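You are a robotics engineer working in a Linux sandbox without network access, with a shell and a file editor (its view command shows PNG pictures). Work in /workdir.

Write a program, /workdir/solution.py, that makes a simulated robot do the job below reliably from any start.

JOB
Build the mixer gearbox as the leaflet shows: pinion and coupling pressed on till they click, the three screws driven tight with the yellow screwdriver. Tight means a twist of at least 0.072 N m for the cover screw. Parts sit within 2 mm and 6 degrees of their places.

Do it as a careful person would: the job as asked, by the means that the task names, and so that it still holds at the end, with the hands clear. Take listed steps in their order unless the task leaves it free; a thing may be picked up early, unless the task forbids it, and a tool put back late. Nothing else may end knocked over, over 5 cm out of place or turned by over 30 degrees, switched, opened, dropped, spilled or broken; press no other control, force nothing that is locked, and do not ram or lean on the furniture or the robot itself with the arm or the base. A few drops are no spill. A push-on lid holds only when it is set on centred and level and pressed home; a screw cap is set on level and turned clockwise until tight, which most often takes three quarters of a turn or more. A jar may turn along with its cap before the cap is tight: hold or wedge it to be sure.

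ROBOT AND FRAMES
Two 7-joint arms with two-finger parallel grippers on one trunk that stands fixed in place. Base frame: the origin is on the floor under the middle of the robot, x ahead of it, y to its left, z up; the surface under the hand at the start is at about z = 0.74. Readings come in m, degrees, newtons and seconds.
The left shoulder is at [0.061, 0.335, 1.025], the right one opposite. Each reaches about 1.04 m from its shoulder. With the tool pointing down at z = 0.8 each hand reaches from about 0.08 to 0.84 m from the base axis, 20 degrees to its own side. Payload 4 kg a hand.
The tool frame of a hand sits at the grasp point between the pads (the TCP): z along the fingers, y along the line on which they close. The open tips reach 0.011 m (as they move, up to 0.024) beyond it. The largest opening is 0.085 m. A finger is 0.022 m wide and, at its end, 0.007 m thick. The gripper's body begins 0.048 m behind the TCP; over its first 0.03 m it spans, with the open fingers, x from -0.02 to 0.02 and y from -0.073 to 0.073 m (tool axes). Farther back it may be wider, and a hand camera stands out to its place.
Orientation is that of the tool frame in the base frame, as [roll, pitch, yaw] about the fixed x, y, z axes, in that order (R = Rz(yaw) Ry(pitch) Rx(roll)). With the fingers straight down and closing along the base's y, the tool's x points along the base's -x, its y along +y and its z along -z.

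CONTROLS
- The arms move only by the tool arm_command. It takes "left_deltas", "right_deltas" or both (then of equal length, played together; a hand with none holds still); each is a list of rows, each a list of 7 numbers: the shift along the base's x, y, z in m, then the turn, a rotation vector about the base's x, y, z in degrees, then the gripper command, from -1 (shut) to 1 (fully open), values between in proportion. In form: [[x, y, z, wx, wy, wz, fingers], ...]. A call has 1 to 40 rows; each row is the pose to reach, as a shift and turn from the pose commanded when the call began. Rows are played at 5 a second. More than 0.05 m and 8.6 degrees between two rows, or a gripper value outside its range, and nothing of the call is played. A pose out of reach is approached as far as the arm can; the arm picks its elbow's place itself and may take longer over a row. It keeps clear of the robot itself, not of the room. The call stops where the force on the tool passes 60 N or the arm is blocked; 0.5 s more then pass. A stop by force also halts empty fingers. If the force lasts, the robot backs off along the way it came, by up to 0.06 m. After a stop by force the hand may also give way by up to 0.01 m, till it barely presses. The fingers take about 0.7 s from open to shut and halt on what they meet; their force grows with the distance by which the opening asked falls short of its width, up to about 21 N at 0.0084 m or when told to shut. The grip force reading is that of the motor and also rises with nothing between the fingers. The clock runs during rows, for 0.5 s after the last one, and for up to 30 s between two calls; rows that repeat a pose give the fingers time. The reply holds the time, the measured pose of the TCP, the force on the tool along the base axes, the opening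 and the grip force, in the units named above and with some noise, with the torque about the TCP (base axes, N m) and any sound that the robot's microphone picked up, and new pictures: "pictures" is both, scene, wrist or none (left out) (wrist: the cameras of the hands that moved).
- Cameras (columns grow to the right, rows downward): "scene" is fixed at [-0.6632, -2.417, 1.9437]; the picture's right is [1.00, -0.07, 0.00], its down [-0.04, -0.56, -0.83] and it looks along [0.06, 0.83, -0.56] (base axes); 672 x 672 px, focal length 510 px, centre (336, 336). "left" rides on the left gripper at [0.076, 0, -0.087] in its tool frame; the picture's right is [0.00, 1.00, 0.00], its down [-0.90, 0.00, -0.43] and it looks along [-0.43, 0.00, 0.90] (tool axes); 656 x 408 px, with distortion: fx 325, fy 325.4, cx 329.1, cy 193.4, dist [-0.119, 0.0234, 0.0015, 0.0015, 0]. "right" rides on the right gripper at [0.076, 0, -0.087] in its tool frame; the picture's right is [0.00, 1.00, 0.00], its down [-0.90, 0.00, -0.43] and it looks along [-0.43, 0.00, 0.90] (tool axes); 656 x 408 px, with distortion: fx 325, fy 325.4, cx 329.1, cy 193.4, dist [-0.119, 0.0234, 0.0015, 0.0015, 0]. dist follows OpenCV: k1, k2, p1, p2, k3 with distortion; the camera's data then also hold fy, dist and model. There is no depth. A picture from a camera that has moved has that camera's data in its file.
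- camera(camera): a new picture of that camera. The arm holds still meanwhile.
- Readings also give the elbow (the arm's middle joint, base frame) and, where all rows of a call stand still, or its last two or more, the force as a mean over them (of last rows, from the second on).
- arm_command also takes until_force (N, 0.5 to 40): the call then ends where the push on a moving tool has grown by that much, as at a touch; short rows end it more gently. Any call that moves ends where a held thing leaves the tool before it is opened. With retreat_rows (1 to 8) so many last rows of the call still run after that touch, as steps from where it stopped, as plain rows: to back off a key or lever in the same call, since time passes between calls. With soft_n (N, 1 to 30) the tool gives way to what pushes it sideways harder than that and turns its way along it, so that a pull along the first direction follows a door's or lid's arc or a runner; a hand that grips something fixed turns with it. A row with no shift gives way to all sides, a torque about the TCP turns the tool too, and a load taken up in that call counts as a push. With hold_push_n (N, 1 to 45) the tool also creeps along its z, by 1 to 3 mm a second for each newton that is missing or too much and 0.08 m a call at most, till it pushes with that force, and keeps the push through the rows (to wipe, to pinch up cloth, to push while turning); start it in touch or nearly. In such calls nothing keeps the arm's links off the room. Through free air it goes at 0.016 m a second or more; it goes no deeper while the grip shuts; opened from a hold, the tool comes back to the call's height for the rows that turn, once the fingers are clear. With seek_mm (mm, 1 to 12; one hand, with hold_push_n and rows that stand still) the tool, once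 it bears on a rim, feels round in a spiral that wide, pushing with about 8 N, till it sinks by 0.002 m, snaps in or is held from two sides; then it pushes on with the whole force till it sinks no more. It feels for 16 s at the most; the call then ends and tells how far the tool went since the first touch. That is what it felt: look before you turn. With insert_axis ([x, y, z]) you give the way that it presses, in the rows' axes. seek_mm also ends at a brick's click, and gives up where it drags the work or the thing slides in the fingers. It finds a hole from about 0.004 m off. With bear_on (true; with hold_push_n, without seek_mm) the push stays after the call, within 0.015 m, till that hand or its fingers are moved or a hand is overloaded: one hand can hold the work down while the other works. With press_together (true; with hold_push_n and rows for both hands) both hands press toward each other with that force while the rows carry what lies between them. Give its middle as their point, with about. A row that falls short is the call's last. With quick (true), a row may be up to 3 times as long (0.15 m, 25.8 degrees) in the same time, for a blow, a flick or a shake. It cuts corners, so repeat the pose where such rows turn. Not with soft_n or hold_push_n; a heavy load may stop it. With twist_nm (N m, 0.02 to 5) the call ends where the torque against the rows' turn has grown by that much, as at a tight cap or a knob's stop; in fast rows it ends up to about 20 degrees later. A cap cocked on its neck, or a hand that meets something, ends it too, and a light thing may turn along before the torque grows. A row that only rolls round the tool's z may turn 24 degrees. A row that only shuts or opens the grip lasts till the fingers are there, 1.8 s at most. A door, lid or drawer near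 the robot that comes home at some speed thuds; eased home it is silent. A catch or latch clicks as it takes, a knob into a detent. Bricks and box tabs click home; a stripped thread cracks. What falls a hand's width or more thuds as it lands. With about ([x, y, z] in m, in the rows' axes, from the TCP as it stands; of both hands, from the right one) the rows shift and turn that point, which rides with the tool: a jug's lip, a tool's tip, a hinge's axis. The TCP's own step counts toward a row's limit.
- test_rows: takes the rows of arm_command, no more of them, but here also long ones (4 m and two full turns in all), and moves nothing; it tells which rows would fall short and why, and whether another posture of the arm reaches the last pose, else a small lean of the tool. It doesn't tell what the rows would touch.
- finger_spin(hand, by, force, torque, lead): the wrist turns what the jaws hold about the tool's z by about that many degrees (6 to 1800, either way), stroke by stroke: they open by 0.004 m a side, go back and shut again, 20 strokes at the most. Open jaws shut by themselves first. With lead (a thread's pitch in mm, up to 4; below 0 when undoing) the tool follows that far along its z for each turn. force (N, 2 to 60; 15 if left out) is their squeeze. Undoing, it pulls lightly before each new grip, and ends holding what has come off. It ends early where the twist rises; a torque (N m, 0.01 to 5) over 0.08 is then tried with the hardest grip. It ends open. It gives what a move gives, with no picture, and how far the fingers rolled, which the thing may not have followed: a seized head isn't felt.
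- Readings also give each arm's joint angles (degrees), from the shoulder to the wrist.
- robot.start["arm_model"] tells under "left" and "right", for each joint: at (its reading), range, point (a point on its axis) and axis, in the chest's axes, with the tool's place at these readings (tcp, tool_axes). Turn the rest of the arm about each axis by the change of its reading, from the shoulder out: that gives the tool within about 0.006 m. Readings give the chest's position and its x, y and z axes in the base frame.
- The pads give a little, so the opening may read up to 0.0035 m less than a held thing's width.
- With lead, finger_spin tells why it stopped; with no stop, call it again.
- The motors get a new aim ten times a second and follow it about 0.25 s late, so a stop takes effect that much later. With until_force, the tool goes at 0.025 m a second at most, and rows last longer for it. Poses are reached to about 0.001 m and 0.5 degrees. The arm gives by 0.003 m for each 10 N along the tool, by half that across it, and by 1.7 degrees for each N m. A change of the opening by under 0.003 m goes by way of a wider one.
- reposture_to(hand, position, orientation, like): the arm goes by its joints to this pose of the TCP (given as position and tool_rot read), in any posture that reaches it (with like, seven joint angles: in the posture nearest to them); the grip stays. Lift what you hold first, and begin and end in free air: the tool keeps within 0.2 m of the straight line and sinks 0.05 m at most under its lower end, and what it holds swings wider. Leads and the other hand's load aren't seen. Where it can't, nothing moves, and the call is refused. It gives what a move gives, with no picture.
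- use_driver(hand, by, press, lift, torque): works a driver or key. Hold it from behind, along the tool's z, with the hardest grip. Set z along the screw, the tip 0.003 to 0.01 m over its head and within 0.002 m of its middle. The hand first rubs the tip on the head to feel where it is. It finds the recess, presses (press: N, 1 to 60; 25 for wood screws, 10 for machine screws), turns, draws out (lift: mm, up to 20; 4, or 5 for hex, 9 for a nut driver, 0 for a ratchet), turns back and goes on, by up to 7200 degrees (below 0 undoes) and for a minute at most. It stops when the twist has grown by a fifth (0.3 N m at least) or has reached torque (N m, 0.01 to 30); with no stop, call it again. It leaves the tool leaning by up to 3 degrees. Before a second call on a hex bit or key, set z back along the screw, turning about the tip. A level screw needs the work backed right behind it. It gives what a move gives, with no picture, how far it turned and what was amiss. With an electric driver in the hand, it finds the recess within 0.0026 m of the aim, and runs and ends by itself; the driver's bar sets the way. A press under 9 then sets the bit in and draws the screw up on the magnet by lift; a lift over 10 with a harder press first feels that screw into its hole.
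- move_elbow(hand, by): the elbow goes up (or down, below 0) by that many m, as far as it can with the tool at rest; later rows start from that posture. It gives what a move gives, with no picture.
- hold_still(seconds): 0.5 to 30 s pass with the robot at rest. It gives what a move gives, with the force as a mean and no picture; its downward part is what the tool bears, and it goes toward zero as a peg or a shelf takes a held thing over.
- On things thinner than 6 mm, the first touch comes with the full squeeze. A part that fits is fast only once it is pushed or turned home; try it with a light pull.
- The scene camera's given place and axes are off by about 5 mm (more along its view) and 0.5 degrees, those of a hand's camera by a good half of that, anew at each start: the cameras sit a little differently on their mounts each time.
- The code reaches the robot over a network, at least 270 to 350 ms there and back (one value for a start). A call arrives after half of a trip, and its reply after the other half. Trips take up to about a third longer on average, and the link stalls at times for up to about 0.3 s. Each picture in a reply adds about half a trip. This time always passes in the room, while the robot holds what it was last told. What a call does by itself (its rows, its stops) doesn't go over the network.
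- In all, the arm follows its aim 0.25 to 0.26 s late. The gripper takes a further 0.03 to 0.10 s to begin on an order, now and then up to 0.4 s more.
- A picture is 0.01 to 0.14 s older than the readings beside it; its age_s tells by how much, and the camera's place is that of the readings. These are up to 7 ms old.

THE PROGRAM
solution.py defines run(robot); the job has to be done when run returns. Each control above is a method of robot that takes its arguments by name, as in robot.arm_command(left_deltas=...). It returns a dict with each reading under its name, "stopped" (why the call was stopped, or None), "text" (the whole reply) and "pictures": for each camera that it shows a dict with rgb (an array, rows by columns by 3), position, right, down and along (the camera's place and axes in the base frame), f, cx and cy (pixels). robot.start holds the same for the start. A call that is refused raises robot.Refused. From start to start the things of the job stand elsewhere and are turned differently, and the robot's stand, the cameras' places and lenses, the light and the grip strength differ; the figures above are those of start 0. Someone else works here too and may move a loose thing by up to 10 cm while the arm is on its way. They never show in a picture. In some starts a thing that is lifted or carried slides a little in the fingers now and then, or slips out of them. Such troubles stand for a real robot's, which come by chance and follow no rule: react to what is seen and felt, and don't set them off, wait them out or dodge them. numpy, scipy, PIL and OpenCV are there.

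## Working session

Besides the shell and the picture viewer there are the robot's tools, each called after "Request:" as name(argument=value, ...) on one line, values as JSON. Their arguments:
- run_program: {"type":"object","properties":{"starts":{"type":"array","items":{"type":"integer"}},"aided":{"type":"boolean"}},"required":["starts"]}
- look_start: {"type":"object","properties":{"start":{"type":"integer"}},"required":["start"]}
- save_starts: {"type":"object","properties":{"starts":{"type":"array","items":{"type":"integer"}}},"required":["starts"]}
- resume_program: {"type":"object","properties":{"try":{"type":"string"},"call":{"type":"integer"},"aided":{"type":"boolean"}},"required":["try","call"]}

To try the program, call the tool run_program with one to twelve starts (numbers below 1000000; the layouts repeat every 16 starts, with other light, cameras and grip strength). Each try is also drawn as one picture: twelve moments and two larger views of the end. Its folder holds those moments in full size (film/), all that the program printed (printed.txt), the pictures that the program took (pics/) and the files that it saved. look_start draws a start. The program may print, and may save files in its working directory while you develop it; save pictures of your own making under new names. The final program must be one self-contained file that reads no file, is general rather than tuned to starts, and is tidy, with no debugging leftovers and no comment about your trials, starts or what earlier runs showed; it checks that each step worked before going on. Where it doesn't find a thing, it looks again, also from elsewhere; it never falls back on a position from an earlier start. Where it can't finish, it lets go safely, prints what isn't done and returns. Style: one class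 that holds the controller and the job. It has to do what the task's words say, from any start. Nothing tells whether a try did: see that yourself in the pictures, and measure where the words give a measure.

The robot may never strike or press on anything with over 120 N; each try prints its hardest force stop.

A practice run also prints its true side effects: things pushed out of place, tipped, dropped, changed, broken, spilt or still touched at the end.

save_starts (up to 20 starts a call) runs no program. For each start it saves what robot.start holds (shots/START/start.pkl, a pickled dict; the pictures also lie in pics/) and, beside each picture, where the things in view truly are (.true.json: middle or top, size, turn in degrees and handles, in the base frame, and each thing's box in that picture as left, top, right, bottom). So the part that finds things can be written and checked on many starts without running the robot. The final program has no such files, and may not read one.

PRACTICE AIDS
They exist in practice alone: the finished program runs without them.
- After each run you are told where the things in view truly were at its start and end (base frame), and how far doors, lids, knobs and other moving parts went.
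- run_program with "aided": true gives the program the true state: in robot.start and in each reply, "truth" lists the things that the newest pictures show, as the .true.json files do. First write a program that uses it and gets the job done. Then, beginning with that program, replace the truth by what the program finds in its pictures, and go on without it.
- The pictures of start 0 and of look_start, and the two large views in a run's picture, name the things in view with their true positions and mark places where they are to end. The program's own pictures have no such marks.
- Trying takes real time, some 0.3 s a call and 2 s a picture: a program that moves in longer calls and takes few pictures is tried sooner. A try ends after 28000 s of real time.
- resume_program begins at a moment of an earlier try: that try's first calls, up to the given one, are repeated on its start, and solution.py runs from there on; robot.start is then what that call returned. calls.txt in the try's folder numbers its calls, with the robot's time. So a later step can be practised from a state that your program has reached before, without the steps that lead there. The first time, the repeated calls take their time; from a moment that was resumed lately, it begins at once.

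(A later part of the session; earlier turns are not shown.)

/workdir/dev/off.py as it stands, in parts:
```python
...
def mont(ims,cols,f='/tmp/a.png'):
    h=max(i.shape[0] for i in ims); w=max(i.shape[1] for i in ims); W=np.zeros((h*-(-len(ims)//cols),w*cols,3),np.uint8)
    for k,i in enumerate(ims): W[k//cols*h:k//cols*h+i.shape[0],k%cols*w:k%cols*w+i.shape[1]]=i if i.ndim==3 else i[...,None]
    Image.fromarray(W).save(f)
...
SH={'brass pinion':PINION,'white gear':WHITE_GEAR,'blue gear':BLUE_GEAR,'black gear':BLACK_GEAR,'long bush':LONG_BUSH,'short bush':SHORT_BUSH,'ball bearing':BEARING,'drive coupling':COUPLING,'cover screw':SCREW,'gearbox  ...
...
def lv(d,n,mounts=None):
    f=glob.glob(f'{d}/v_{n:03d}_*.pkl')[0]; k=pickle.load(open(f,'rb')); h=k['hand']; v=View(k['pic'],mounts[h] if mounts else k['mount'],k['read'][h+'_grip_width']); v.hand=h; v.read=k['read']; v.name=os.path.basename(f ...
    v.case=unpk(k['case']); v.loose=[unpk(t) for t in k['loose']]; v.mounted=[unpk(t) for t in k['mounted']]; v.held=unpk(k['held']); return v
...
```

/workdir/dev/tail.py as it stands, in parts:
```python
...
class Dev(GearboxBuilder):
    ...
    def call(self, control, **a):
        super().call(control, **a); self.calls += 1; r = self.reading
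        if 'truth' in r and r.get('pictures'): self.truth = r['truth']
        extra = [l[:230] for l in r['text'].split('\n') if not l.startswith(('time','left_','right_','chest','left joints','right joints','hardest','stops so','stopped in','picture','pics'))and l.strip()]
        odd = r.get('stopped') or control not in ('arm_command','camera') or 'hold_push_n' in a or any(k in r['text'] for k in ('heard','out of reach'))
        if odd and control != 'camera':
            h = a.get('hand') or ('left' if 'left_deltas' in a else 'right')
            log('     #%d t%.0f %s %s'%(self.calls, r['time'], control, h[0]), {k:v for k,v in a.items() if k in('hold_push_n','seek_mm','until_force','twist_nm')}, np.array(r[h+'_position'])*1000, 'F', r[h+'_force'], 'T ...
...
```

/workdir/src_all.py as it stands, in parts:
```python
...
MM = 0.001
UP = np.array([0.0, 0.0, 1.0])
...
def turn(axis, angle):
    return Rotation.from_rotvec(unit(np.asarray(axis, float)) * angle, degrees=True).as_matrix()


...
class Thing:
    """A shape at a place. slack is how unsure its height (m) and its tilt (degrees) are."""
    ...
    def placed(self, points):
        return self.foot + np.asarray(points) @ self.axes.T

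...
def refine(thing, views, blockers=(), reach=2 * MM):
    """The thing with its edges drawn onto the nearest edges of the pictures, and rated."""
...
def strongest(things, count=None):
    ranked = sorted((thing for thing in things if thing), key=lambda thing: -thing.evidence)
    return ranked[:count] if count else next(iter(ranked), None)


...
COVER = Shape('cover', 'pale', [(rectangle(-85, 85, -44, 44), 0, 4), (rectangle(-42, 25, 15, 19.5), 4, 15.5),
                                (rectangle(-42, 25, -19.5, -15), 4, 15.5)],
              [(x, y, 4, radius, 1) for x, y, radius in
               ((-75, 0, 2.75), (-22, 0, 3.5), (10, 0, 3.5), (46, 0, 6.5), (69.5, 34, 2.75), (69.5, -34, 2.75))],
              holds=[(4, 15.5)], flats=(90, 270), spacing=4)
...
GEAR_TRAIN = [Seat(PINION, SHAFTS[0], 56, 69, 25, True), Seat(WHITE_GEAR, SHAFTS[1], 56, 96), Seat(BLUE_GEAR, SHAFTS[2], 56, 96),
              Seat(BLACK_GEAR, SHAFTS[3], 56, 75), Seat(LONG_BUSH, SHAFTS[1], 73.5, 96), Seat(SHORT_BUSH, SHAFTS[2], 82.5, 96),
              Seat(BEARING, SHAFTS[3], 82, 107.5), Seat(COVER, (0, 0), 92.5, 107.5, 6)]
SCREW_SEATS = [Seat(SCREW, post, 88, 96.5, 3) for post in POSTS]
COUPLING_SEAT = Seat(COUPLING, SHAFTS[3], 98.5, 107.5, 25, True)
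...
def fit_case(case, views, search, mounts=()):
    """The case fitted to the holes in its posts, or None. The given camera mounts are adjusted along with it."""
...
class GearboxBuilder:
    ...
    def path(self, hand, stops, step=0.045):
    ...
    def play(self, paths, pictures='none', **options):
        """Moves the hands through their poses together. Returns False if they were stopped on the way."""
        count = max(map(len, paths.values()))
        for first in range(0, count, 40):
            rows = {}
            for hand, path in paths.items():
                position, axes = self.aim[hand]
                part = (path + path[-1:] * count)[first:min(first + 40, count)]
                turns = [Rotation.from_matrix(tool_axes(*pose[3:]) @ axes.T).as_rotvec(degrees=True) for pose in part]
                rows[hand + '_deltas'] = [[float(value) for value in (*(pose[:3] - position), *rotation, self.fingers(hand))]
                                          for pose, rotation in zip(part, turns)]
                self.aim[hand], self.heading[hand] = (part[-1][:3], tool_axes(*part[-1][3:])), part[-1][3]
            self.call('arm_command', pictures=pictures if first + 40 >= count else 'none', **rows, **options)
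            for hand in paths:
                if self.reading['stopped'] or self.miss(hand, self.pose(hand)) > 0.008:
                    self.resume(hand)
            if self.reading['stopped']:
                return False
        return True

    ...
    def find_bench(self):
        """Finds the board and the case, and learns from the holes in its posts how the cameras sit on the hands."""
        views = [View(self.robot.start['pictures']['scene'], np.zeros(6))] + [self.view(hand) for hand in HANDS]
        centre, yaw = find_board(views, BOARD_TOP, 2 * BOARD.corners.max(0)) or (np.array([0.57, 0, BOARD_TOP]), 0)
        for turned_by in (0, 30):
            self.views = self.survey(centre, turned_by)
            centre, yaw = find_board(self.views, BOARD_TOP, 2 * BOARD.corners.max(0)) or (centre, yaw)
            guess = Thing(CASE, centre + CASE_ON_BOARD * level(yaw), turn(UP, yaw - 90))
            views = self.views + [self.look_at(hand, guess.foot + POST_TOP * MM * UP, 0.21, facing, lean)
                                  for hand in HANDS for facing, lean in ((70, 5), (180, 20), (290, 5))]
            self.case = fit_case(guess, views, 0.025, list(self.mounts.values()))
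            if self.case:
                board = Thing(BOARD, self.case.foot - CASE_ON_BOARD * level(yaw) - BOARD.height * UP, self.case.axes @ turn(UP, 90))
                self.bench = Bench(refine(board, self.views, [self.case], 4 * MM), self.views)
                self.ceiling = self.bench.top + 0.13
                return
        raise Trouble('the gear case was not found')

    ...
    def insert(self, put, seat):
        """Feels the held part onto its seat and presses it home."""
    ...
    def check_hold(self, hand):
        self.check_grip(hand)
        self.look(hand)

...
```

```bash
cd /workdir && sed -n '/MOUNTED long/,/MOUNTED short/p' runs/022_start1/log.txt | sed "s/ plan \[.*//; s/'hold_push_n'/P/; s/arm_command//; s/ T \[[^]]*\]//" | cut -c1-200; cat > /tmp/h1.py <<'EOF'
import sys; sys.path.insert(0,'/workdir/dev')
from off import *
np.set_printoptions(precision=1,suppress=True)
TN={v.name:k for k,v in SH.items()}
def truth_of(v,t):
    c=[q for q in v.read.get('truth',[]) if q['name']==TN.get(t.shape.name)]
    return min(c,key=lambda q:np.linalg.norm(q['centre']-t.middle)) if c else None
if __name__=='__main__':
  for d in sorted(glob.glob('runs/%s_*'%sys.argv[1])):
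    out=[]
    for f in sorted(glob.glob(d+'/v_*check_hold.pkl')):
        n=int(os.path.basename(f)[2:5]); v=lv(d,n); q=truth_of(v,v.held)
        if q is None: out.append('%d:%s ?'%(n,v.held.shape.name[:3])); continue
        e=(q['centre']-v.held.middle)*1000
        out.append('%d:%s%s t%d'%(n,v.held.shape.name[:3],np.round(e).astype(int),q['tilt']))
    print(d[-7:],' '.join(out).replace('[ ','[').replace('  ',' '))
EOF
python /tmp/h1.py 022
```

```text
MOUNTED long bush t351 rt458 #129
  !! fetch #129 v31: there is no way to grip the short bush
stock cov(62,-235)31 scr(-130,-266)t86 14 bea(-89,200)25 cou(-86,73)13 scr(-49,120)7 scr(-121,-141)6 scr(106,-82)6 sho(-196,-162)t75 8
   seen v40 short bush m0.54 e7.5 err [ 0.3  0.7 -1.2] tilt 93/90
   grasp r325/-5 w 12.2/12.2 open 26 held [-12.8   0.   23.2]
  !! set_down #146 v40: the arm cannot change its posture: it found no way there; nothing moved
     #150 t418  r {'until_force': 1.5} [433.6 187.3 776.8] F [0.9, 0.7, 2.0] w12.2 q [  82   81   10   45 -130  -86   53] stopped in row 10 (right hand): the force on the tool changed by as much as wa
   set down r95/65 [447.  180.2 753.9]
     #155 t437 reposture_to r {} [ 519.7 -269.9 1029.4] F [0.4, -0.1, -0.6] w45.9 q [-12  25 -30  81  12  77 -18]  []
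   seen v41 short bush m0.77 e8.4 err [-0.   1.1 -0.4] tilt 0/0
   grasp r96/0 w 12.1/12.3 open 26 held [-0.4 -0.  27.3]
     #169 t475  r {P: 8, 'seek_mm': 3} [590.3  39.3 863. ] F [0.8, -1.4, 0.7] w12.1 q [ 28  56 -17  52  14  73 -82] stopped in row 5 (right hand): it sank and bears again, or is held from two sides; t
   insert r104/0 foot-goal [ 0.3 -1.3 -0.7]
   inspect v43 err [-0.4  1.3  0.2] tilt 0/0 | case err [-0.4  2.3 -0.1] tilt 0/0
MOUNTED short bush t485 rt575 #175
_start0 18:pin[0 0 1] t1 21:whi[0 0 0] t0 24:blu[0 -1 0] t1 27:bla[0 1 1] t1 30:lon[0 0 0] t1 33:sho[-1 0 1] t1 36:bea[1 0 0] t0 39:cov[0 -1 -4] t0 40:cov[0 -1 -1] t0 43:scr[1 1 1] t1 46:scr[0 -1 0] t3 49:scr[0 0 1] t3 52:cou[-2 0 0] t0
_start1 18:pin[0 0 1] t0 21:whi[0 0 0] t0 24:blu[0 -1 0] t0 27:bla[0 -1 0] t1 30:lon[0 -1 1] t0 42:sho[1 0 0] t0 45:bea[0 0 1] t0 48:cov[0 0 0] t0 51:scr[0 0 0] t3 54:scr[1 -1 1] t0 57:scr[1 -1 0] t3 60:cou[1 1 0] t1
start13 18:cov[1 1 1] t0 21:scr[1 1 0] t7 24:scr[1 1 1] t5 27:scr[0 1 1] t2
start14 18:cov[0 -1 -1] t0 22:scr[1 0 3] t2 25:scr[0 0 1] t2
_start2 18:pin[0 0 0] t0 22:whi[0 0 0] t0 25:blu[0 0 0] t2 28:bla[-1 0 -1] t1 31:lon[0 0 0] t0 34:sho[-1 0 0] t1 37:bea[-1 -1 0] t0 40:cov[0 0 0] t0 44:scr[-1 -1 0] t4 47:scr[0 0 1] t2 58:scr[0 -2 -1] t11 59:scr[0 -2 -1] t10 60:scr[0 -3 -1] t11 70:scr[-1 0 0] t2 73:cou[2 -1 0] t0
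_start3 18:pin[-1 1 0] t0 21:whi[0 0 1] t0 24:blu[0 0 0] t0 27:bla[0 0 1] t1 39:lon[1 1 1] t0 42:sho[0 0 1] t2 45:bea[0 1 0] t0 57:cov[-1 0 0] t0 60:scr[0 1 0] t3 63:scr[0 0 1] t3 66:scr[0 1 1] t4 69:cou[-3 -1 0] t0 70:cou[-3 -1 0] t0
_start5 18:pin[0 0 0] t1 22:whi[0 -1 0] t0 25:blu[-1 0 0] t1 28:bla[0 0 0] t1 31:lon[0 0 0] t0 34:sho[-1 0 0] t1 37:bea[1 0 1] t0 40:cov[0 -2 -1] t0 43:scr[0 0 0] t2 46:scr[1 -1 0] t3 49:scr[1 -1 0] t4 53:cou[-3 -1 1] t0 54:cou[-2 0 0] t0
_start7 18:pin[0 1 -1] t0 21:whi[0 0 0] t0 34:blu[0 0 0] t1 37:bla[0 0 0] t0 40:lon[0 0 -1] t0 43:sho[0 0 0] t0 46:bea[1 0 0] t0 49:cov[0 0 0] t0 52:scr[1 0 1] t5 55:scr[0 -1 0] t1
```

```bash
cd /workdir && cat > /tmp/i1.py <<'EOF'
import sys; sys.path.insert(0,'/tmp')
from h1 import *
SEATS=GEAR_TRAIN+SCREW_SEATS+[COUPLING_SEAT]
def goal(case,seat): return Thing(seat.shape, case.placed(np.array([*seat.xy, seat.height]) * MM), case.axes)
res={}
for d in sorted(glob.glob('runs/022_*')):
    if d[-2:] in('13','14'): continue
    ns=[int(os.path.basename(f)[2:5]) for f in sorted(glob.glob(d+'/v_*inspect*.pkl'))]
    ce=[]; prev=None; case=None
    for n,seat in zip(ns,SEATS):
        v=lv(d,n); case=case or v.case
        q=[q for q in v.read['truth'] if q['name']=='gear case'][0]
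        c=fit_case(case,[v],4*MM)
        if c: case=c
        ce.append('%s%s'%('' if c else 'X',np.round((case.middle-q['centre'])[:2]*1000,1)))
        g=goal(case,seat); B=[case]+[goal(case,s) for s in SEATS[:len(v.mounted)]]
        f=refine(g,[v],B,1.5*MM); a=refine(g,[prev],B,1.5*MM) if prev else f
        if seat.shape.flats and seat.shape is not COVER: f,a=(strongest(refine(replace(g,axes=turn(UP,k)),[w],B,1.5*MM) for k in range(0,120,20)) for w in (v,prev))
        res.setdefault(seat.shape.name,[]).append('%.0f/%.0f(%.0f)%.1f'%(f.match*100,f.evidence,a.match*100,np.linalg.norm(f.foot-g.foot)*1000)); prev=v
    print(d[-2:],' '.join(ce).replace('[ ','[').replace('  ',' '))
for k,r in res.items(): print(k,' '.join(r))
d='runs/022_start3'; ns=[int(os.path.basename(f)[2:5]) for f in sorted(glob.glob(d+'/v_*inspect*.pkl'))]
mont([lv(d,n).rgb[60:330,130:530] for n in ns],3)
EOF
python /tmp/i1.py
```

```text
t0 X[-0.6 0.6] X[-0.6 0.6] X[0.4 0.6] X[-0.6 0.6] [-0.5 0.3] X[-0.5 0.3] [-0.3 0.9] X[-0.3 0.9] X[-0.3 0.9] X[-0.3 -0.1] X[-0.3 -0.1] X[-0.3 -0.1]
t1 X[-0.4 1.3] X[-1.4 1.3] X[0.6 1.3] X[0.6 1.3] X[-0.4 1.3] [-0.4 1.6] X[-0.4 1.6] X[-0.4 1.6] X[-0.4 0.6] X[-0.4 0.6] X[-0.4 0.6] X[-0.4 0.6]
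t2 X[0.1 0.7] X[0.1 0.7] [0.7 0.7] X[0.7 0.7] X[-1.3 0.7] [-0.1 1. ] [0.1 0.4] X[1.1 0.4] X[1.1 0.4] X[0.1 1.4] X[0.1 1.4] X[0.1 1.4]
t3 [0.8 -0.7] [0.6 -0.6] [1. -0.9] [1.2 -1.1] [0.9 -0.9] [1.1 -0.7] [1. -1.1] X[0. -1.1] X[0. -0.1] X[0. -0.1] X[0. -0.1] X[0. -0.1]
t5 X[-0.2 1. ] [-0.2 0.9] X[0.8 0.9] X[-0.2 0.9] X[-0.2 0.9] X[-0.2 0.9] [-0.6 0.7] X[-0.6 1.7] X[-1.6 0.7] X[-1.6 0.7] X[-0.6 0.7] X[-0.6 0.7]
t7 X[-0.6 0.4] X[0.4 0.4] X[-0.6 0.4] X[0.4 0.4] X[-0.6 1.4] X[-0.6 1.4] X[-0.6 0.4] X[-0.6 1.4] X[-0.6 0.4] X[-0.6 0.4]
pinion 43/5(43)0.4 43/5(43)0.5 41/5(41)0.3 48/6(48)0.4 46/5(46)0.4 46/5(46)0.2
white gear 43/7(12)0.6 40/6(9)0.4 38/6(11)1.5 40/6(11)1.0 43/7(11)0.4 41/6(10)0.5
blue gear 51/9(8)0.5 50/8(8)0.9 47/8(8)0.9 51/9(5)1.1 53/9(4)0.3 48/8(9)0.6
black gear 54/10(7)1.0 50/9(8)0.5 53/10(5)0.6 41/7(6)0.3 50/9(8)1.1 46/8(6)0.3
long bush 63/6(15)0.2 70/7(13)0.2 70/7(25)1.1 54/5(19)0.4 69/7(15)0.4 59/6(27)1.0
short bush 53/5(17)0.3 57/5(23)0.5 55/5(17)0.8 55/5(20)0.3 58/5(16)0.3 59/6(27)0.5
bearing 85/16(8)0.3 86/17(10)0.2 82/15(13)0.6 84/15(10)0.4 72/13(9)0.3 86/16(11)0.4
cover 76/29(12)1.1 75/28(10)0.3 31/9(20)1.7 76/28(17)1.4 69/25(7)1.1 75/28(10)1.4
screw 46/2(12)1.5 51/4(14)0.8 39/3(11)0.9 32/2(12)1.1 57/5(14)0.1 45/4(13)1.0 40/2(13)1.6 50/4(11)0.2 48/4(10)0.2 49/4(9)0.8 40/3(13)0.4 36/3(11)1.1 57/5(7)1.2 47/4(5)1.5 33/2(8)0.9 0/0(14)0.0 62/6(15)0.6
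coupling 68/11(12)0.4 66/11(13)0.6 65/10(10)0.5 64/11(13)0.8 63/10(9)1.4
```

View /tmp/a.png

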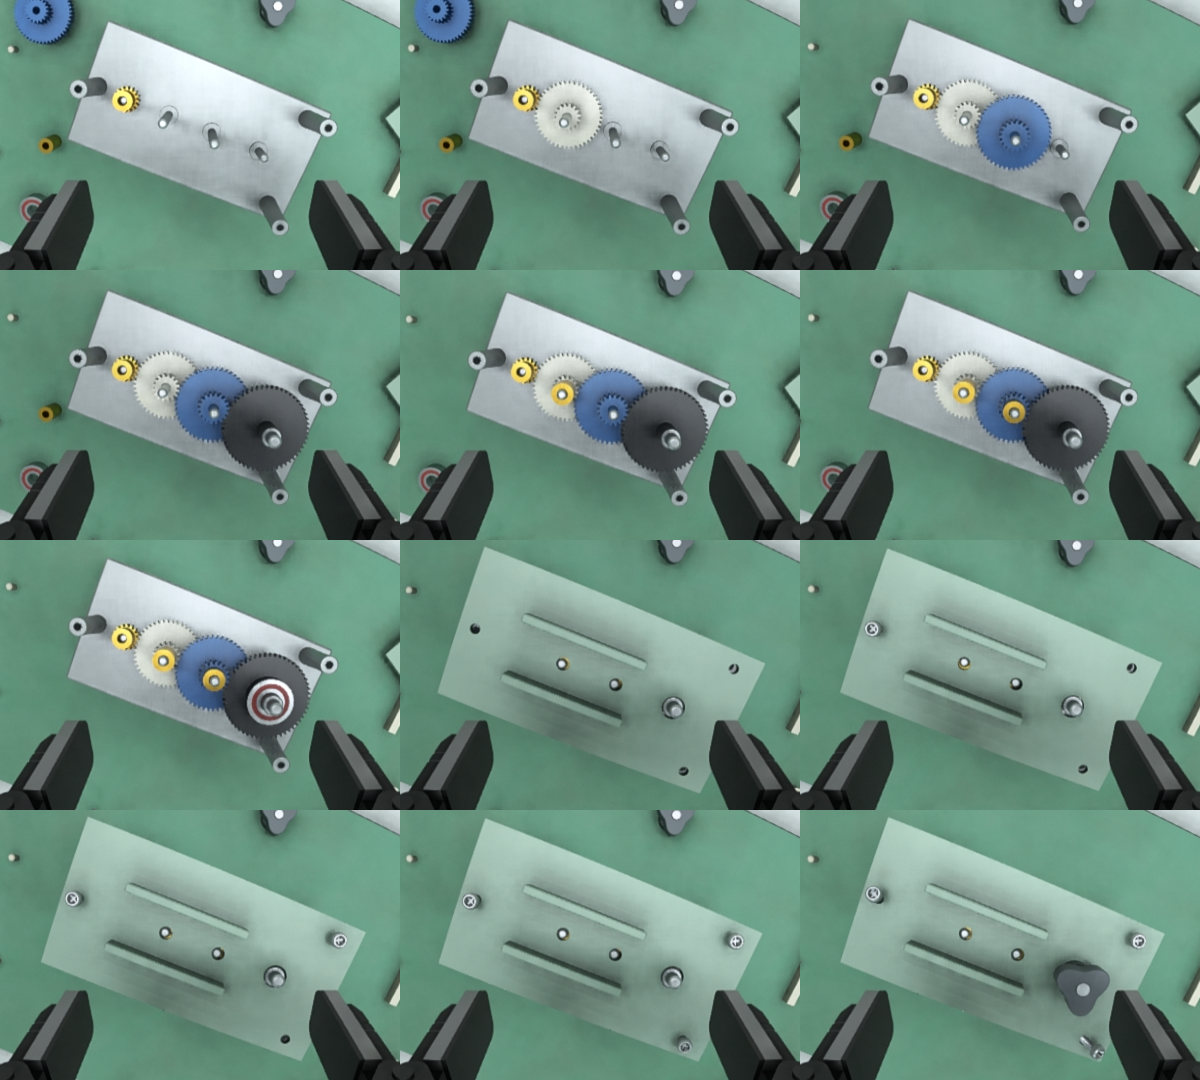

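```bash
cd /workdir && ls -la . src dev && wc -l src/*.py && cat src/a_head.py src/b_view.py
```

```text
.:
total 216
drwxr-xr-x  9 agent agent  4096 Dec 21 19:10 .
drwxr-xr-x 22 root  root   4096 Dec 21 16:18 ..
drwxr-xr-x  2 agent agent  4096 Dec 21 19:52 __pycache__
drwxr-xr-x  3 agent agent  4096 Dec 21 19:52 dev
-rwxr-xr-x  1 agent agent   205 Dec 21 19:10 mk.sh
drwxr-xr-x  2 agent agent  4096 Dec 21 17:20 pics
drwxr-xr-x 44 agent agent  4096 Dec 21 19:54 runs
drwxr-xr-x 18 agent agent  4096 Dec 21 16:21 shots
-rw-r--r--  1 agent agent 87200 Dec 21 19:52 solution.py
drwxr-xr-x  3 agent agent  4096 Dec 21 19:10 src
-rw-r--r--  1 agent agent 80703 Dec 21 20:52 src_all.py
drwxr-xr-x  3 agent agent  4096 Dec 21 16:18 start0

dev:
total 76
drwxr-xr-x 3 agent agent 4096 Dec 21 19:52 .
drwxr-xr-x 9 agent agent 4096 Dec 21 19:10 ..
drwxr-xr-x 2 agent agent 4096 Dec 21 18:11 __pycache__
-rw-r--r-- 1 agent agent 5260 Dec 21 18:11 collect.py
-rw-r--r-- 1 agent agent 3510 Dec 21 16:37 core.py
-rw-r--r-- 1 agent agent 1373 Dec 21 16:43 exp1.py
-rw-r--r-- 1 agent agent 1353 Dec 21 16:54 exp2.py
-rw-r--r-- 1 agent agent 5877 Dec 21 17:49 exp3.py
-rw-r--r-- 1 agent agent 1171 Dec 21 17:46 kin.py
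-rw-r--r-- 1 agent agent 2107 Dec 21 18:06 mo.py
-rw-r--r-- 1 agent agent  626 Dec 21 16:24 mont.py
-rw-r--r-- 1 agent agent 3371 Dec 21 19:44 off.py
-rw-r--r-- 1 agent agent 5428 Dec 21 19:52 tail.py
-rw-r--r-- 1 agent agent 3107 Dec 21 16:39 vis.py
-rw-r--r-- 1 agent agent  753 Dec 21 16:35 vm.py
-rw-r--r-- 1 agent agent 1069 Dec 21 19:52 x1.py

src:
total 104
drwxr-xr-x 3 agent agent  4096 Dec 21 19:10 .
drwxr-xr-x 9 agent agent  4096 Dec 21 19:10 ..
drwxr-xr-x 2 agent agent  4096 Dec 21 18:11 __pycache__
-rw-r--r-- 1 agent agent  6961 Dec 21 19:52 a_head.py
-rw-r--r-- 1 agent agent  9110 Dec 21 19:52 b_view.py
-rw-r--r-- 1 agent agent 10307 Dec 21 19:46 c_shape.py
-rw-r--r-- 1 agent agent  3987 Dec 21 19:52 d_parts.py
-rw-r--r-- 1 agent agent 11340 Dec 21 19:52 e_find.py
-rw-r--r-- 1 agent agent 13627 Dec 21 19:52 f_plan.py
-rw-r--r-- 1 agent agent 25371 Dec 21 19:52 g_job.py
  163 src/a_head.py
  169 src/b_view.py
  196 src/c_shape.py
   67 src/d_parts.py
  192 src/e_find.py
  249 src/f_plan.py
  493 src/g_job.py
 1529 total
"""Builds the mixer gearbox: finds the parts with the hand cameras, mounts them in the leaflet's order and
drives the cover screws with the yellow screwdriver.

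Lengths are in m unless a name or comment says mm; angles are in degrees.
A hand pose is [x, y, z, heading, lean]: the jaws close along a level line, the heading turns the hand about
the vertical (0: camera on the robot's side) and the lean swings the fingers towards the camera's side.
"""
from collections import Counter
from dataclasses import dataclass, replace
from functools import cached_property, lru_cache
from itertools import product

import cv2
import numpy as np
from scipy.ndimage import maximum_filter
from scipy.optimize import least_squares, linear_sum_assignment
from scipy.spatial.transform import Rotation

MM = 0.001
UP = np.array([0.0, 0.0, 1.0])
HANDS = ('left', 'right')
SIDE = {'left': 1, 'right': -1}

# The robot.
UPPER_ARM, FOREARM, WRIST_TO_TCP = 0.4208, 0.3143, 0.3095
CAMERA_PLACE = np.array([0.076, 0.0, -0.087])
CAMERA_ALONG = np.array([-0.43, 0.0, 0.903])
FULLY_OPEN = 0.085
USUAL = (0, False)  # a posture: the elbow's outward swing, and whether the wrist is flipped
SWING = 0.06  # extra height for a change of posture, during which the hand may sink
PARKED = {hand: np.array([0.4, 0.55 * SIDE[hand], 1.0]) for hand in HANDS}


class Trouble(Exception):
    """A step did not work."""


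class Missing(Trouble):
    """A thing is nowhere to be seen."""


# ---------------------------------------------------------------- geometry and kinematics

def unit(v):
    return v / np.linalg.norm(v, axis=-1, keepdims=True)


def turn(axis, angle):
    return Rotation.from_rotvec(unit(np.asarray(axis, float)) * angle, degrees=True).as_matrix()


def dot(a, b):
    return (a * b).sum(-1)


def ramp(value, zero, one):
    return np.clip((value - zero) / (one - zero), 0, 1)


def level(angle):
    """The level unit vector of this bearing."""
    angle = np.radians(angle)
    return np.stack([np.cos(angle), np.sin(angle), 0 * angle], -1)


def bearing(v):
    return np.degrees(np.arctan2(v[..., 1], v[..., 0]))


def wrap(angle):
    return (angle + 180) % 360 - 180


def tool_axes(heading, lean):
    out, swing = level(heading), level(lean)
    c, s = swing[..., :1], swing[..., 1:2]
    return np.stack([s * UP - c * out, level(heading + 90), -c * UP - s * out], -1)


def shoulder(hand):
    return np.array([0.06, 0.335 * SIDE[hand], 1.025])


def hand_pose(hand, position, heading, lean, flipped=False):
    """A pose whose heading is counted so that the wrist never has to pass the end of its range."""
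    end = bearing(position - shoulder(hand)) - 180 * flipped
    heading = end + (heading - end) % 360
    return np.stack(np.broadcast_arrays(*np.moveaxis(position, -1, 0), heading, lean), -1)


def raised(pose, by):
    return pose + np.multiply.outer(by, [0, 0, 1, 0, 0])


def swung(pose, centre, angle):
    """The pose turned about the vertical through the centre."""
    return np.array([*centre + turn(UP, angle) @ (pose[:3] - centre), pose[3] + angle, pose[4]])


def elbow_frame(hand, wrist):
    line = unit(wrist - shoulder(hand))
    up = unit(UP - line * line[..., 2:])
    return line, up, SIDE[hand] * np.cross(up, line)


def joint_angles(hand, pose, swivel, flipped):
    """Joint angles and elbow for poses, with the elbow swung outward by swivel and the wrist flipped or not."""
    def angle(a, b, about):
        return np.degrees(np.arctan2(dot(np.cross(a, b), about), dot(a, b)))

    axes, side = tool_axes(pose[..., 3], pose[..., 4]), SIDE[hand]
    wrist = pose[..., :3] - WRIST_TO_TCP * axes[..., 2]
    span = np.linalg.norm(wrist - shoulder(hand), axis=-1, keepdims=True)
    along = np.minimum((UPPER_ARM ** 2 - FOREARM ** 2 + span ** 2) / (2 * span), UPPER_ARM - 1e-6)
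    line, up, out = elbow_frame(hand, wrist)
    c, s, _ = level(swivel)
    elbow = shoulder(hand) + along * line + np.sqrt(UPPER_ARM ** 2 - along ** 2) * (c * up + s * out)
    upper, fore = unit(elbow - shoulder(hand)), unit(wrist - elbow)
    axis4, axis6 = unit(np.cross(upper, fore)), unit(np.cross(fore, axes[..., 2])) * (-1 if flipped else 1)
    return np.stack([-side * bearing(upper), np.degrees(np.arccos(upper[..., 2])),
                     side * angle(np.cross(UP, upper), axis4, upper), angle(upper, fore, axis4),
                     side * angle(axis4, axis6, fore), angle(fore, axes[..., 2], axis6),
                     side * angle(axis6, -axes[..., 1], axes[..., 2])], -1), elbow


def ease(hand, pose, posture=USUAL):
    """By about how many degrees the joints stay within their working ranges; below 0 the pose is out of reach."""
    q, elbow = joint_angles(hand, pose, *posture)
    wrist = pose[..., :3] - WRIST_TO_TCP * tool_axes(pose[..., 3], pose[..., 4])[..., 2]
    return np.min([2 * (q[..., 1] - 11), q[..., 3] - 20, 2 * (138 - q[..., 3]), 165 - abs(q[..., 4]),
                   2 * (112 - abs(q[..., 5])), abs(q[..., 5]) - 10, 150 - abs(q[..., 6]), 300 * (elbow[..., 2] - 0.97),
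                   500 * (wrist[..., 2] - 0.84), 300 * (np.hypot(wrist[..., 0], wrist[..., 1]) - 0.25)], axis=0)


def viewpoint(hand, target, distance, heading, lean):
    """The reachable pose nearest to the one from which the camera looks at the target from this distance."""
    leans, shifts = (values.ravel() for values in np.meshgrid(lean + np.arange(-30, 11, 5), np.arange(-0.3, 0.2, 0.01)))
    positions = target - tool_axes(heading + 0 * leans, leans) @ (distance * CAMERA_ALONG + CAMERA_PLACE)
    positions[:, 2] = np.maximum(positions[:, 2], 0.92)
    poses = hand_pose(hand, positions + np.outer(shifts, level(bearing(target - shoulder(hand)))), heading, leans)
    return poses[np.argmin(300 * abs(shifts) + abs(leans - lean) + 1000 * (ease(hand, poses) < 3))]


def finger_tip(opening):
    """How far the fingertips reach beyond the TCP."""
    link = 0.05715
    sine = np.sin(np.radians(-5.9)) + opening / (2 * link)
    return 0.011 + link * (np.sqrt(1 - sine ** 2) - np.cos(np.radians(39.9)))


def finger_boxes(opening):
    """The corners of boxes, in tool axes, that hold the two fingers with their links."""
    inner, tip = opening / 2 / MM, finger_tip(opening) / MM
    knuckle = -62 - 0.3 * opening / MM
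    sections = [(11, [(inner, tip), (inner + 7.5, tip), (inner + 7.5, tip - 38), (inner, tip - 38)]),
                (11, [(inner + 7, tip - 5), (inner + 13.5, tip - 8), (inner + 13.5, tip - 38), (inner + 7, tip - 38)]),
                (14, [(inner + 2, tip - 38), (inner + 27, tip - 38), (inner + 33, tip - 46), (inner + 2, tip - 52)]),
                (8, [(inner + 20, tip - 42), (inner + 33, tip - 44), (64 + inner / 5, knuckle), (50, knuckle - 12)]),
                (20, [(inner + 2, tip - 43), (inner + 15, tip - 43), (24, -72), (5, -72)])]
    return [np.array([(x, side * y, z) for x in (-half, half) for y, z in corners]) * MM
            for half, corners in sections for side in (-1, 1)]


# ---------------------------------------------------------------- pictures

BOARD_COLOUR = np.log([95.0, 130.0, 109.0])


def lookup(image, pixels):
    """The image's values at these pixel positions, interpolated; zero outside of it."""
    flat = pixels.reshape(-1, 2).astype(np.float32)
    padded = np.resize(flat, (-(-len(flat) // 512) * 512, 2)).reshape(-1, 512, 2)
    values = cv2.remap(image, padded, None, cv2.INTER_LINEAR)
    return values.reshape(-1, *image.shape[2:])[:len(flat)].reshape(pixels.shape[:-1] + image.shape[2:])


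def level_grid(centre, yaw, half_sizes, step):
    a, b = (np.arange(-round(half / step), round(half / step) + 1) * step for half in half_sizes)
    return centre + a[:, None, None] * level(yaw) + b[None, :, None] * level(yaw + 90)


class View:
    """A picture with its camera. mount is the camera's shift and turn on its mount, shared by its views."""

    def __init__(self, picture, mount, opening=None):
        self.mount = mount
        self.given_place = np.array(picture['position'], float)
        self.given_axes = Rotation.from_matrix(
            np.column_stack([picture['right'], picture['down'], picture['along']])).as_matrix()
        self.focal = np.array([picture['f'], picture.get('fy', picture['f'])])
        self.centre = np.array([picture['cx'], picture['cy']])
        self.distortion = np.array(picture.get('dist', [0.0] * 5), float)
        self.rgb = np.ascontiguousarray(picture['rgb'])
        self.clear = np.ones(self.rgb.shape[:2], np.float32)
        self.tensors = {}
        if opening is not None:
            self.mask_fingers(opening)
        logs = np.log(self.rgb[::4, ::4][self.clear[::4, ::4] > 0] + 4.0)
        board = logs[(logs[:, 1] - (logs[:, 0] + logs[:, 2]) / 2 > 0.22) & (logs[:, 1] > 3.9)]
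        self.balance = BOARD_COLOUR - np.median(board, axis=0) if len(board) > 300 else np.zeros(3)

    @property
    def place(self):
        return self.given_place + self.given_axes @ self.mount[:3]

    @property
    def axes(self):
        return self.given_axes @ cv2.Rodrigues(self.mount[3:].copy())[0]

    def distort(self, local):
        depth = np.maximum(local[..., 2], 1e-3)
        x, y = local[..., 0] / depth, local[..., 1] / depth
        k1, k2, p1, p2, k3 = self.distortion
        r2 = np.minimum(x * x + y * y, 4.0)
        gain = 1 + r2 * (k1 + r2 * (k2 + r2 * k3))
        return np.stack([x * gain + 2 * p1 * x * y + p2 * (r2 + 2 * x * x),
                         y * gain + 2 * p2 * x * y + p1 * (r2 + 2 * y * y)], -1) * self.focal + self.centre

    def project(self, points):
        return self.distort((points - self.place) @ self.axes)

    def ray(self, pixel):
        matrix = np.array([[self.focal[0], 0, self.centre[0]], [0, self.focal[1], self.centre[1]], [0, 0, 1]])
        x, y = cv2.undistortPoints(np.array([[pixel]], float), matrix, self.distortion).ravel()
        return unit(self.axes @ [x, y, 1])

    def scale(self, point):
        """Pixels per m at this point."""
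        return self.focal[0] / np.linalg.norm(point - self.place)

    def sees(self, points):
        return lookup(self.clear, self.project(np.asarray(points))) > 0.99

    def mask_fingers(self, opening):
        down = np.cross(CAMERA_ALONG, [0, -1, 0])
        camera = np.column_stack([[0, 1, 0], -down, CAMERA_ALONG])
        for box in finger_boxes(opening):
            pixels = self.distort((box - CAMERA_PLACE - camera @ self.mount[:3]) @ camera)
            cv2.fillConvexPoly(self.clear, cv2.convexHull(pixels.astype(np.int32)), 0)
        self.clear[-25:] = 0
        self.clear = cv2.erode(self.clear, np.ones((9, 9)), borderValue=0)

    @cached_property
    def tones(self):
        """Lightness, greenness and warmth per pixel; the board has 0, 0.25 and -0.14, grey things 0 and 0."""
        red, green, blue = cv2.split((np.log(self.rgb + np.float32(4)) + self.balance).astype(np.float32))
        return cv2.merge([(red + green + blue) / 3 - float(BOARD_COLOUR.mean()), green - (red + blue) / 2, red - blue])

    def colour(self, name):
        """How much each pixel looks like this material, from 0 to 1."""
        light, green, warm = cv2.split(cv2.GaussianBlur(self.tones, (0, 0), 0.8))
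        ramps = {'blue': [(warm, -0.3, -0.5)],
                 'brass': [(warm, 0.25, 0.5), (green, 0.0, 0.12)],
                 'red': [(green, -0.05, -0.11), (warm, 0.1, 0.2)],
                 'white': [(warm + green, 0.04, 0.075), (warm, 0.24, 0.18), (green, 0.13, 0.07), (light, -0.1, 0.15)],
                 'black': [(green, 0.11, 0.06), (abs(warm), 0.2, 0.13), (light, 0.05, -0.1)],
                 'slate': [(green, 0.11, 0.06), (abs(warm + 0.08), 0.07, 0.03), (light, 0.3, 0.15)],
                 'pale': [(abs(green - 0.1), 0.06, 0.03), (abs(warm), 0.15, 0.1), (light, -0.15, 0.05)],
                 'steel': [(warm + green, 0.1, -0.02), (abs(warm), 0.3, 0.2)]}[name]
        return np.prod([ramp(*terms) for terms in ramps], axis=0).astype(np.float32)

    def tensor(self, blur):
        """The products xx, xy and yy of the colour gradient, scaled so that a step of 1 gives 1."""
        blur = 0.7 * 1.4 ** max(0, round(np.log(blur / 0.7) / np.log(1.4)))
        if blur not in self.tensors:
            smooth = cv2.GaussianBlur(self.tones * np.float32([1, 1.5, 0.7]), (0, 0), blur)
            gx, gy = (cv2.Scharr(smooth, -1, *d, scale=2.5 * np.hypot(blur, 1.0) / 32) for d in ((1, 0), (0, 1)))
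            self.tensors[blur] = cv2.merge([(gx * gx).sum(2), (gx * gy).sum(2), (gy * gy).sum(2)])
        return self.tensors[blur]


def find_board(views, height, size):
    """Centre and bearing of the green board's short side."""
    step = 0.004
    grid = level_grid(np.array([0.6, 0.0, height]), 0, (0.5, 0.75), step)
    green = np.zeros(grid.shape[:2], np.uint8)
    for view in views:
        green |= view.sees(grid) & (lookup(view.tones[..., 1], view.project(grid)) > 0.13)
    green = cv2.morphologyEx(green, cv2.MORPH_OPEN, np.ones((3, 3))).astype(np.float32)
    best = (0, None, None)
    for yaw in sorted(range(-30, 31, 2), key=abs):
        offsets = level_grid(np.zeros(3), 0, (0.42, 0.42), step)
        inside = (np.abs(offsets @ level(yaw)) < size[0] / 2) & (np.abs(offsets @ level(yaw + 90)) < size[1] / 2)
        cover = cv2.filter2D(green, -1, inside.astype(np.float32) / inside.sum(), borderType=cv2.BORDER_CONSTANT)
        if cover.max() > best[0] + 0.002:
            best = (cover.max(), grid[cover > cover.max() - 0.001].mean(0), yaw)
    return best[1:] if best[0] > 0.4 else None


def find_holes(view, holes, radius, search):
    """Pixels of dark round holes that lie within search of the given points, all by about the same shift."""
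    step = 0.4 * MM
    span = round(1.75 * radius / step)
    distance = np.hypot(*np.mgrid[-span:span + 1, -span:span + 1]) * step
    disc, ring = (distance < radius).astype(np.float32), ((distance > radius) & (distance < 1.75 * radius)).astype(np.float32)
    lightness = np.exp(view.tones[..., 0] - 0.3)
    grids = [level_grid(hole, 0, (search + 3 * radius,) * 2, step) for hole in holes]
    contrasts = []
    for grid in grids:
        patch = lookup(lightness, view.project(grid))
        mean = cv2.filter2D(patch, -1, ring / ring.sum())
        spread = np.sqrt(np.maximum(cv2.filter2D(patch * patch, -1, ring / ring.sum()) - mean * mean, 0))
        clear = cv2.erode(view.sees(grid).astype(np.uint8), np.ones((2 * span + 1,) * 2), borderValue=0)
        contrast = mean - cv2.filter2D(patch, -1, disc / disc.sum())
        contrasts.append((contrast * clear, np.clip(contrast - spread, 0, 0.3) * clear))
    total = sum(cv2.dilate(even, np.ones((9, 9))) for _, even in contrasts)
    i, j = np.unravel_index(cv2.blur(total, (5, 5)).argmax(), total.shape)
    found = {}
    for index, (grid, (contrast, even)) in enumerate(zip(grids, contrasts)):
        window = np.s_[max(i - 8, 0):i + 9, max(j - 8, 0):j + 9]
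        if even[window].max() > 0.1:
            weight = np.maximum(contrast[window] - 0.75 * contrast[window].max(), 0)
            found[index] = view.project((grid[window] * weight[..., None]).sum((0, 1)) / weight.sum())
    return found



def find_bit(view, near, search):
    """The pixel, within search of near, at which the held screwdriver's black bit joins its shaft; or None."""
    offsets = np.arange(-search - 8, search + 8, 0.25)
    pixels = near + np.stack(np.meshgrid(offsets, offsets), -1)
    light = np.minimum(np.exp(lookup(view.tones[..., 0], pixels)), 0.65)

    def mean(right, down, width, height):
        return np.roll(cv2.blur(light, (4 * width + 1, 4 * height + 1)), (-round(4 * down), -round(4 * right)), (0, 1))

    contrast = (mean(-5.5, -2, 2, 4) + mean(5.5, -2, 2, 4) + 2 * mean(0, 1.5, 8, 3)) / 4 - mean(0, -2, 9, 4)
    contrast *= np.linalg.norm(pixels - near, axis=-1) < search
    weight = np.maximum(contrast - 0.9 * contrast.max(), 0)
    weight *= np.linalg.norm(pixels - pixels.reshape(-1, 2)[contrast.argmax()], axis=-1) < 3
    return (pixels * weight[..., None]).sum((0, 1)) / weight.sum() if contrast.max() > 0.12 else None
```

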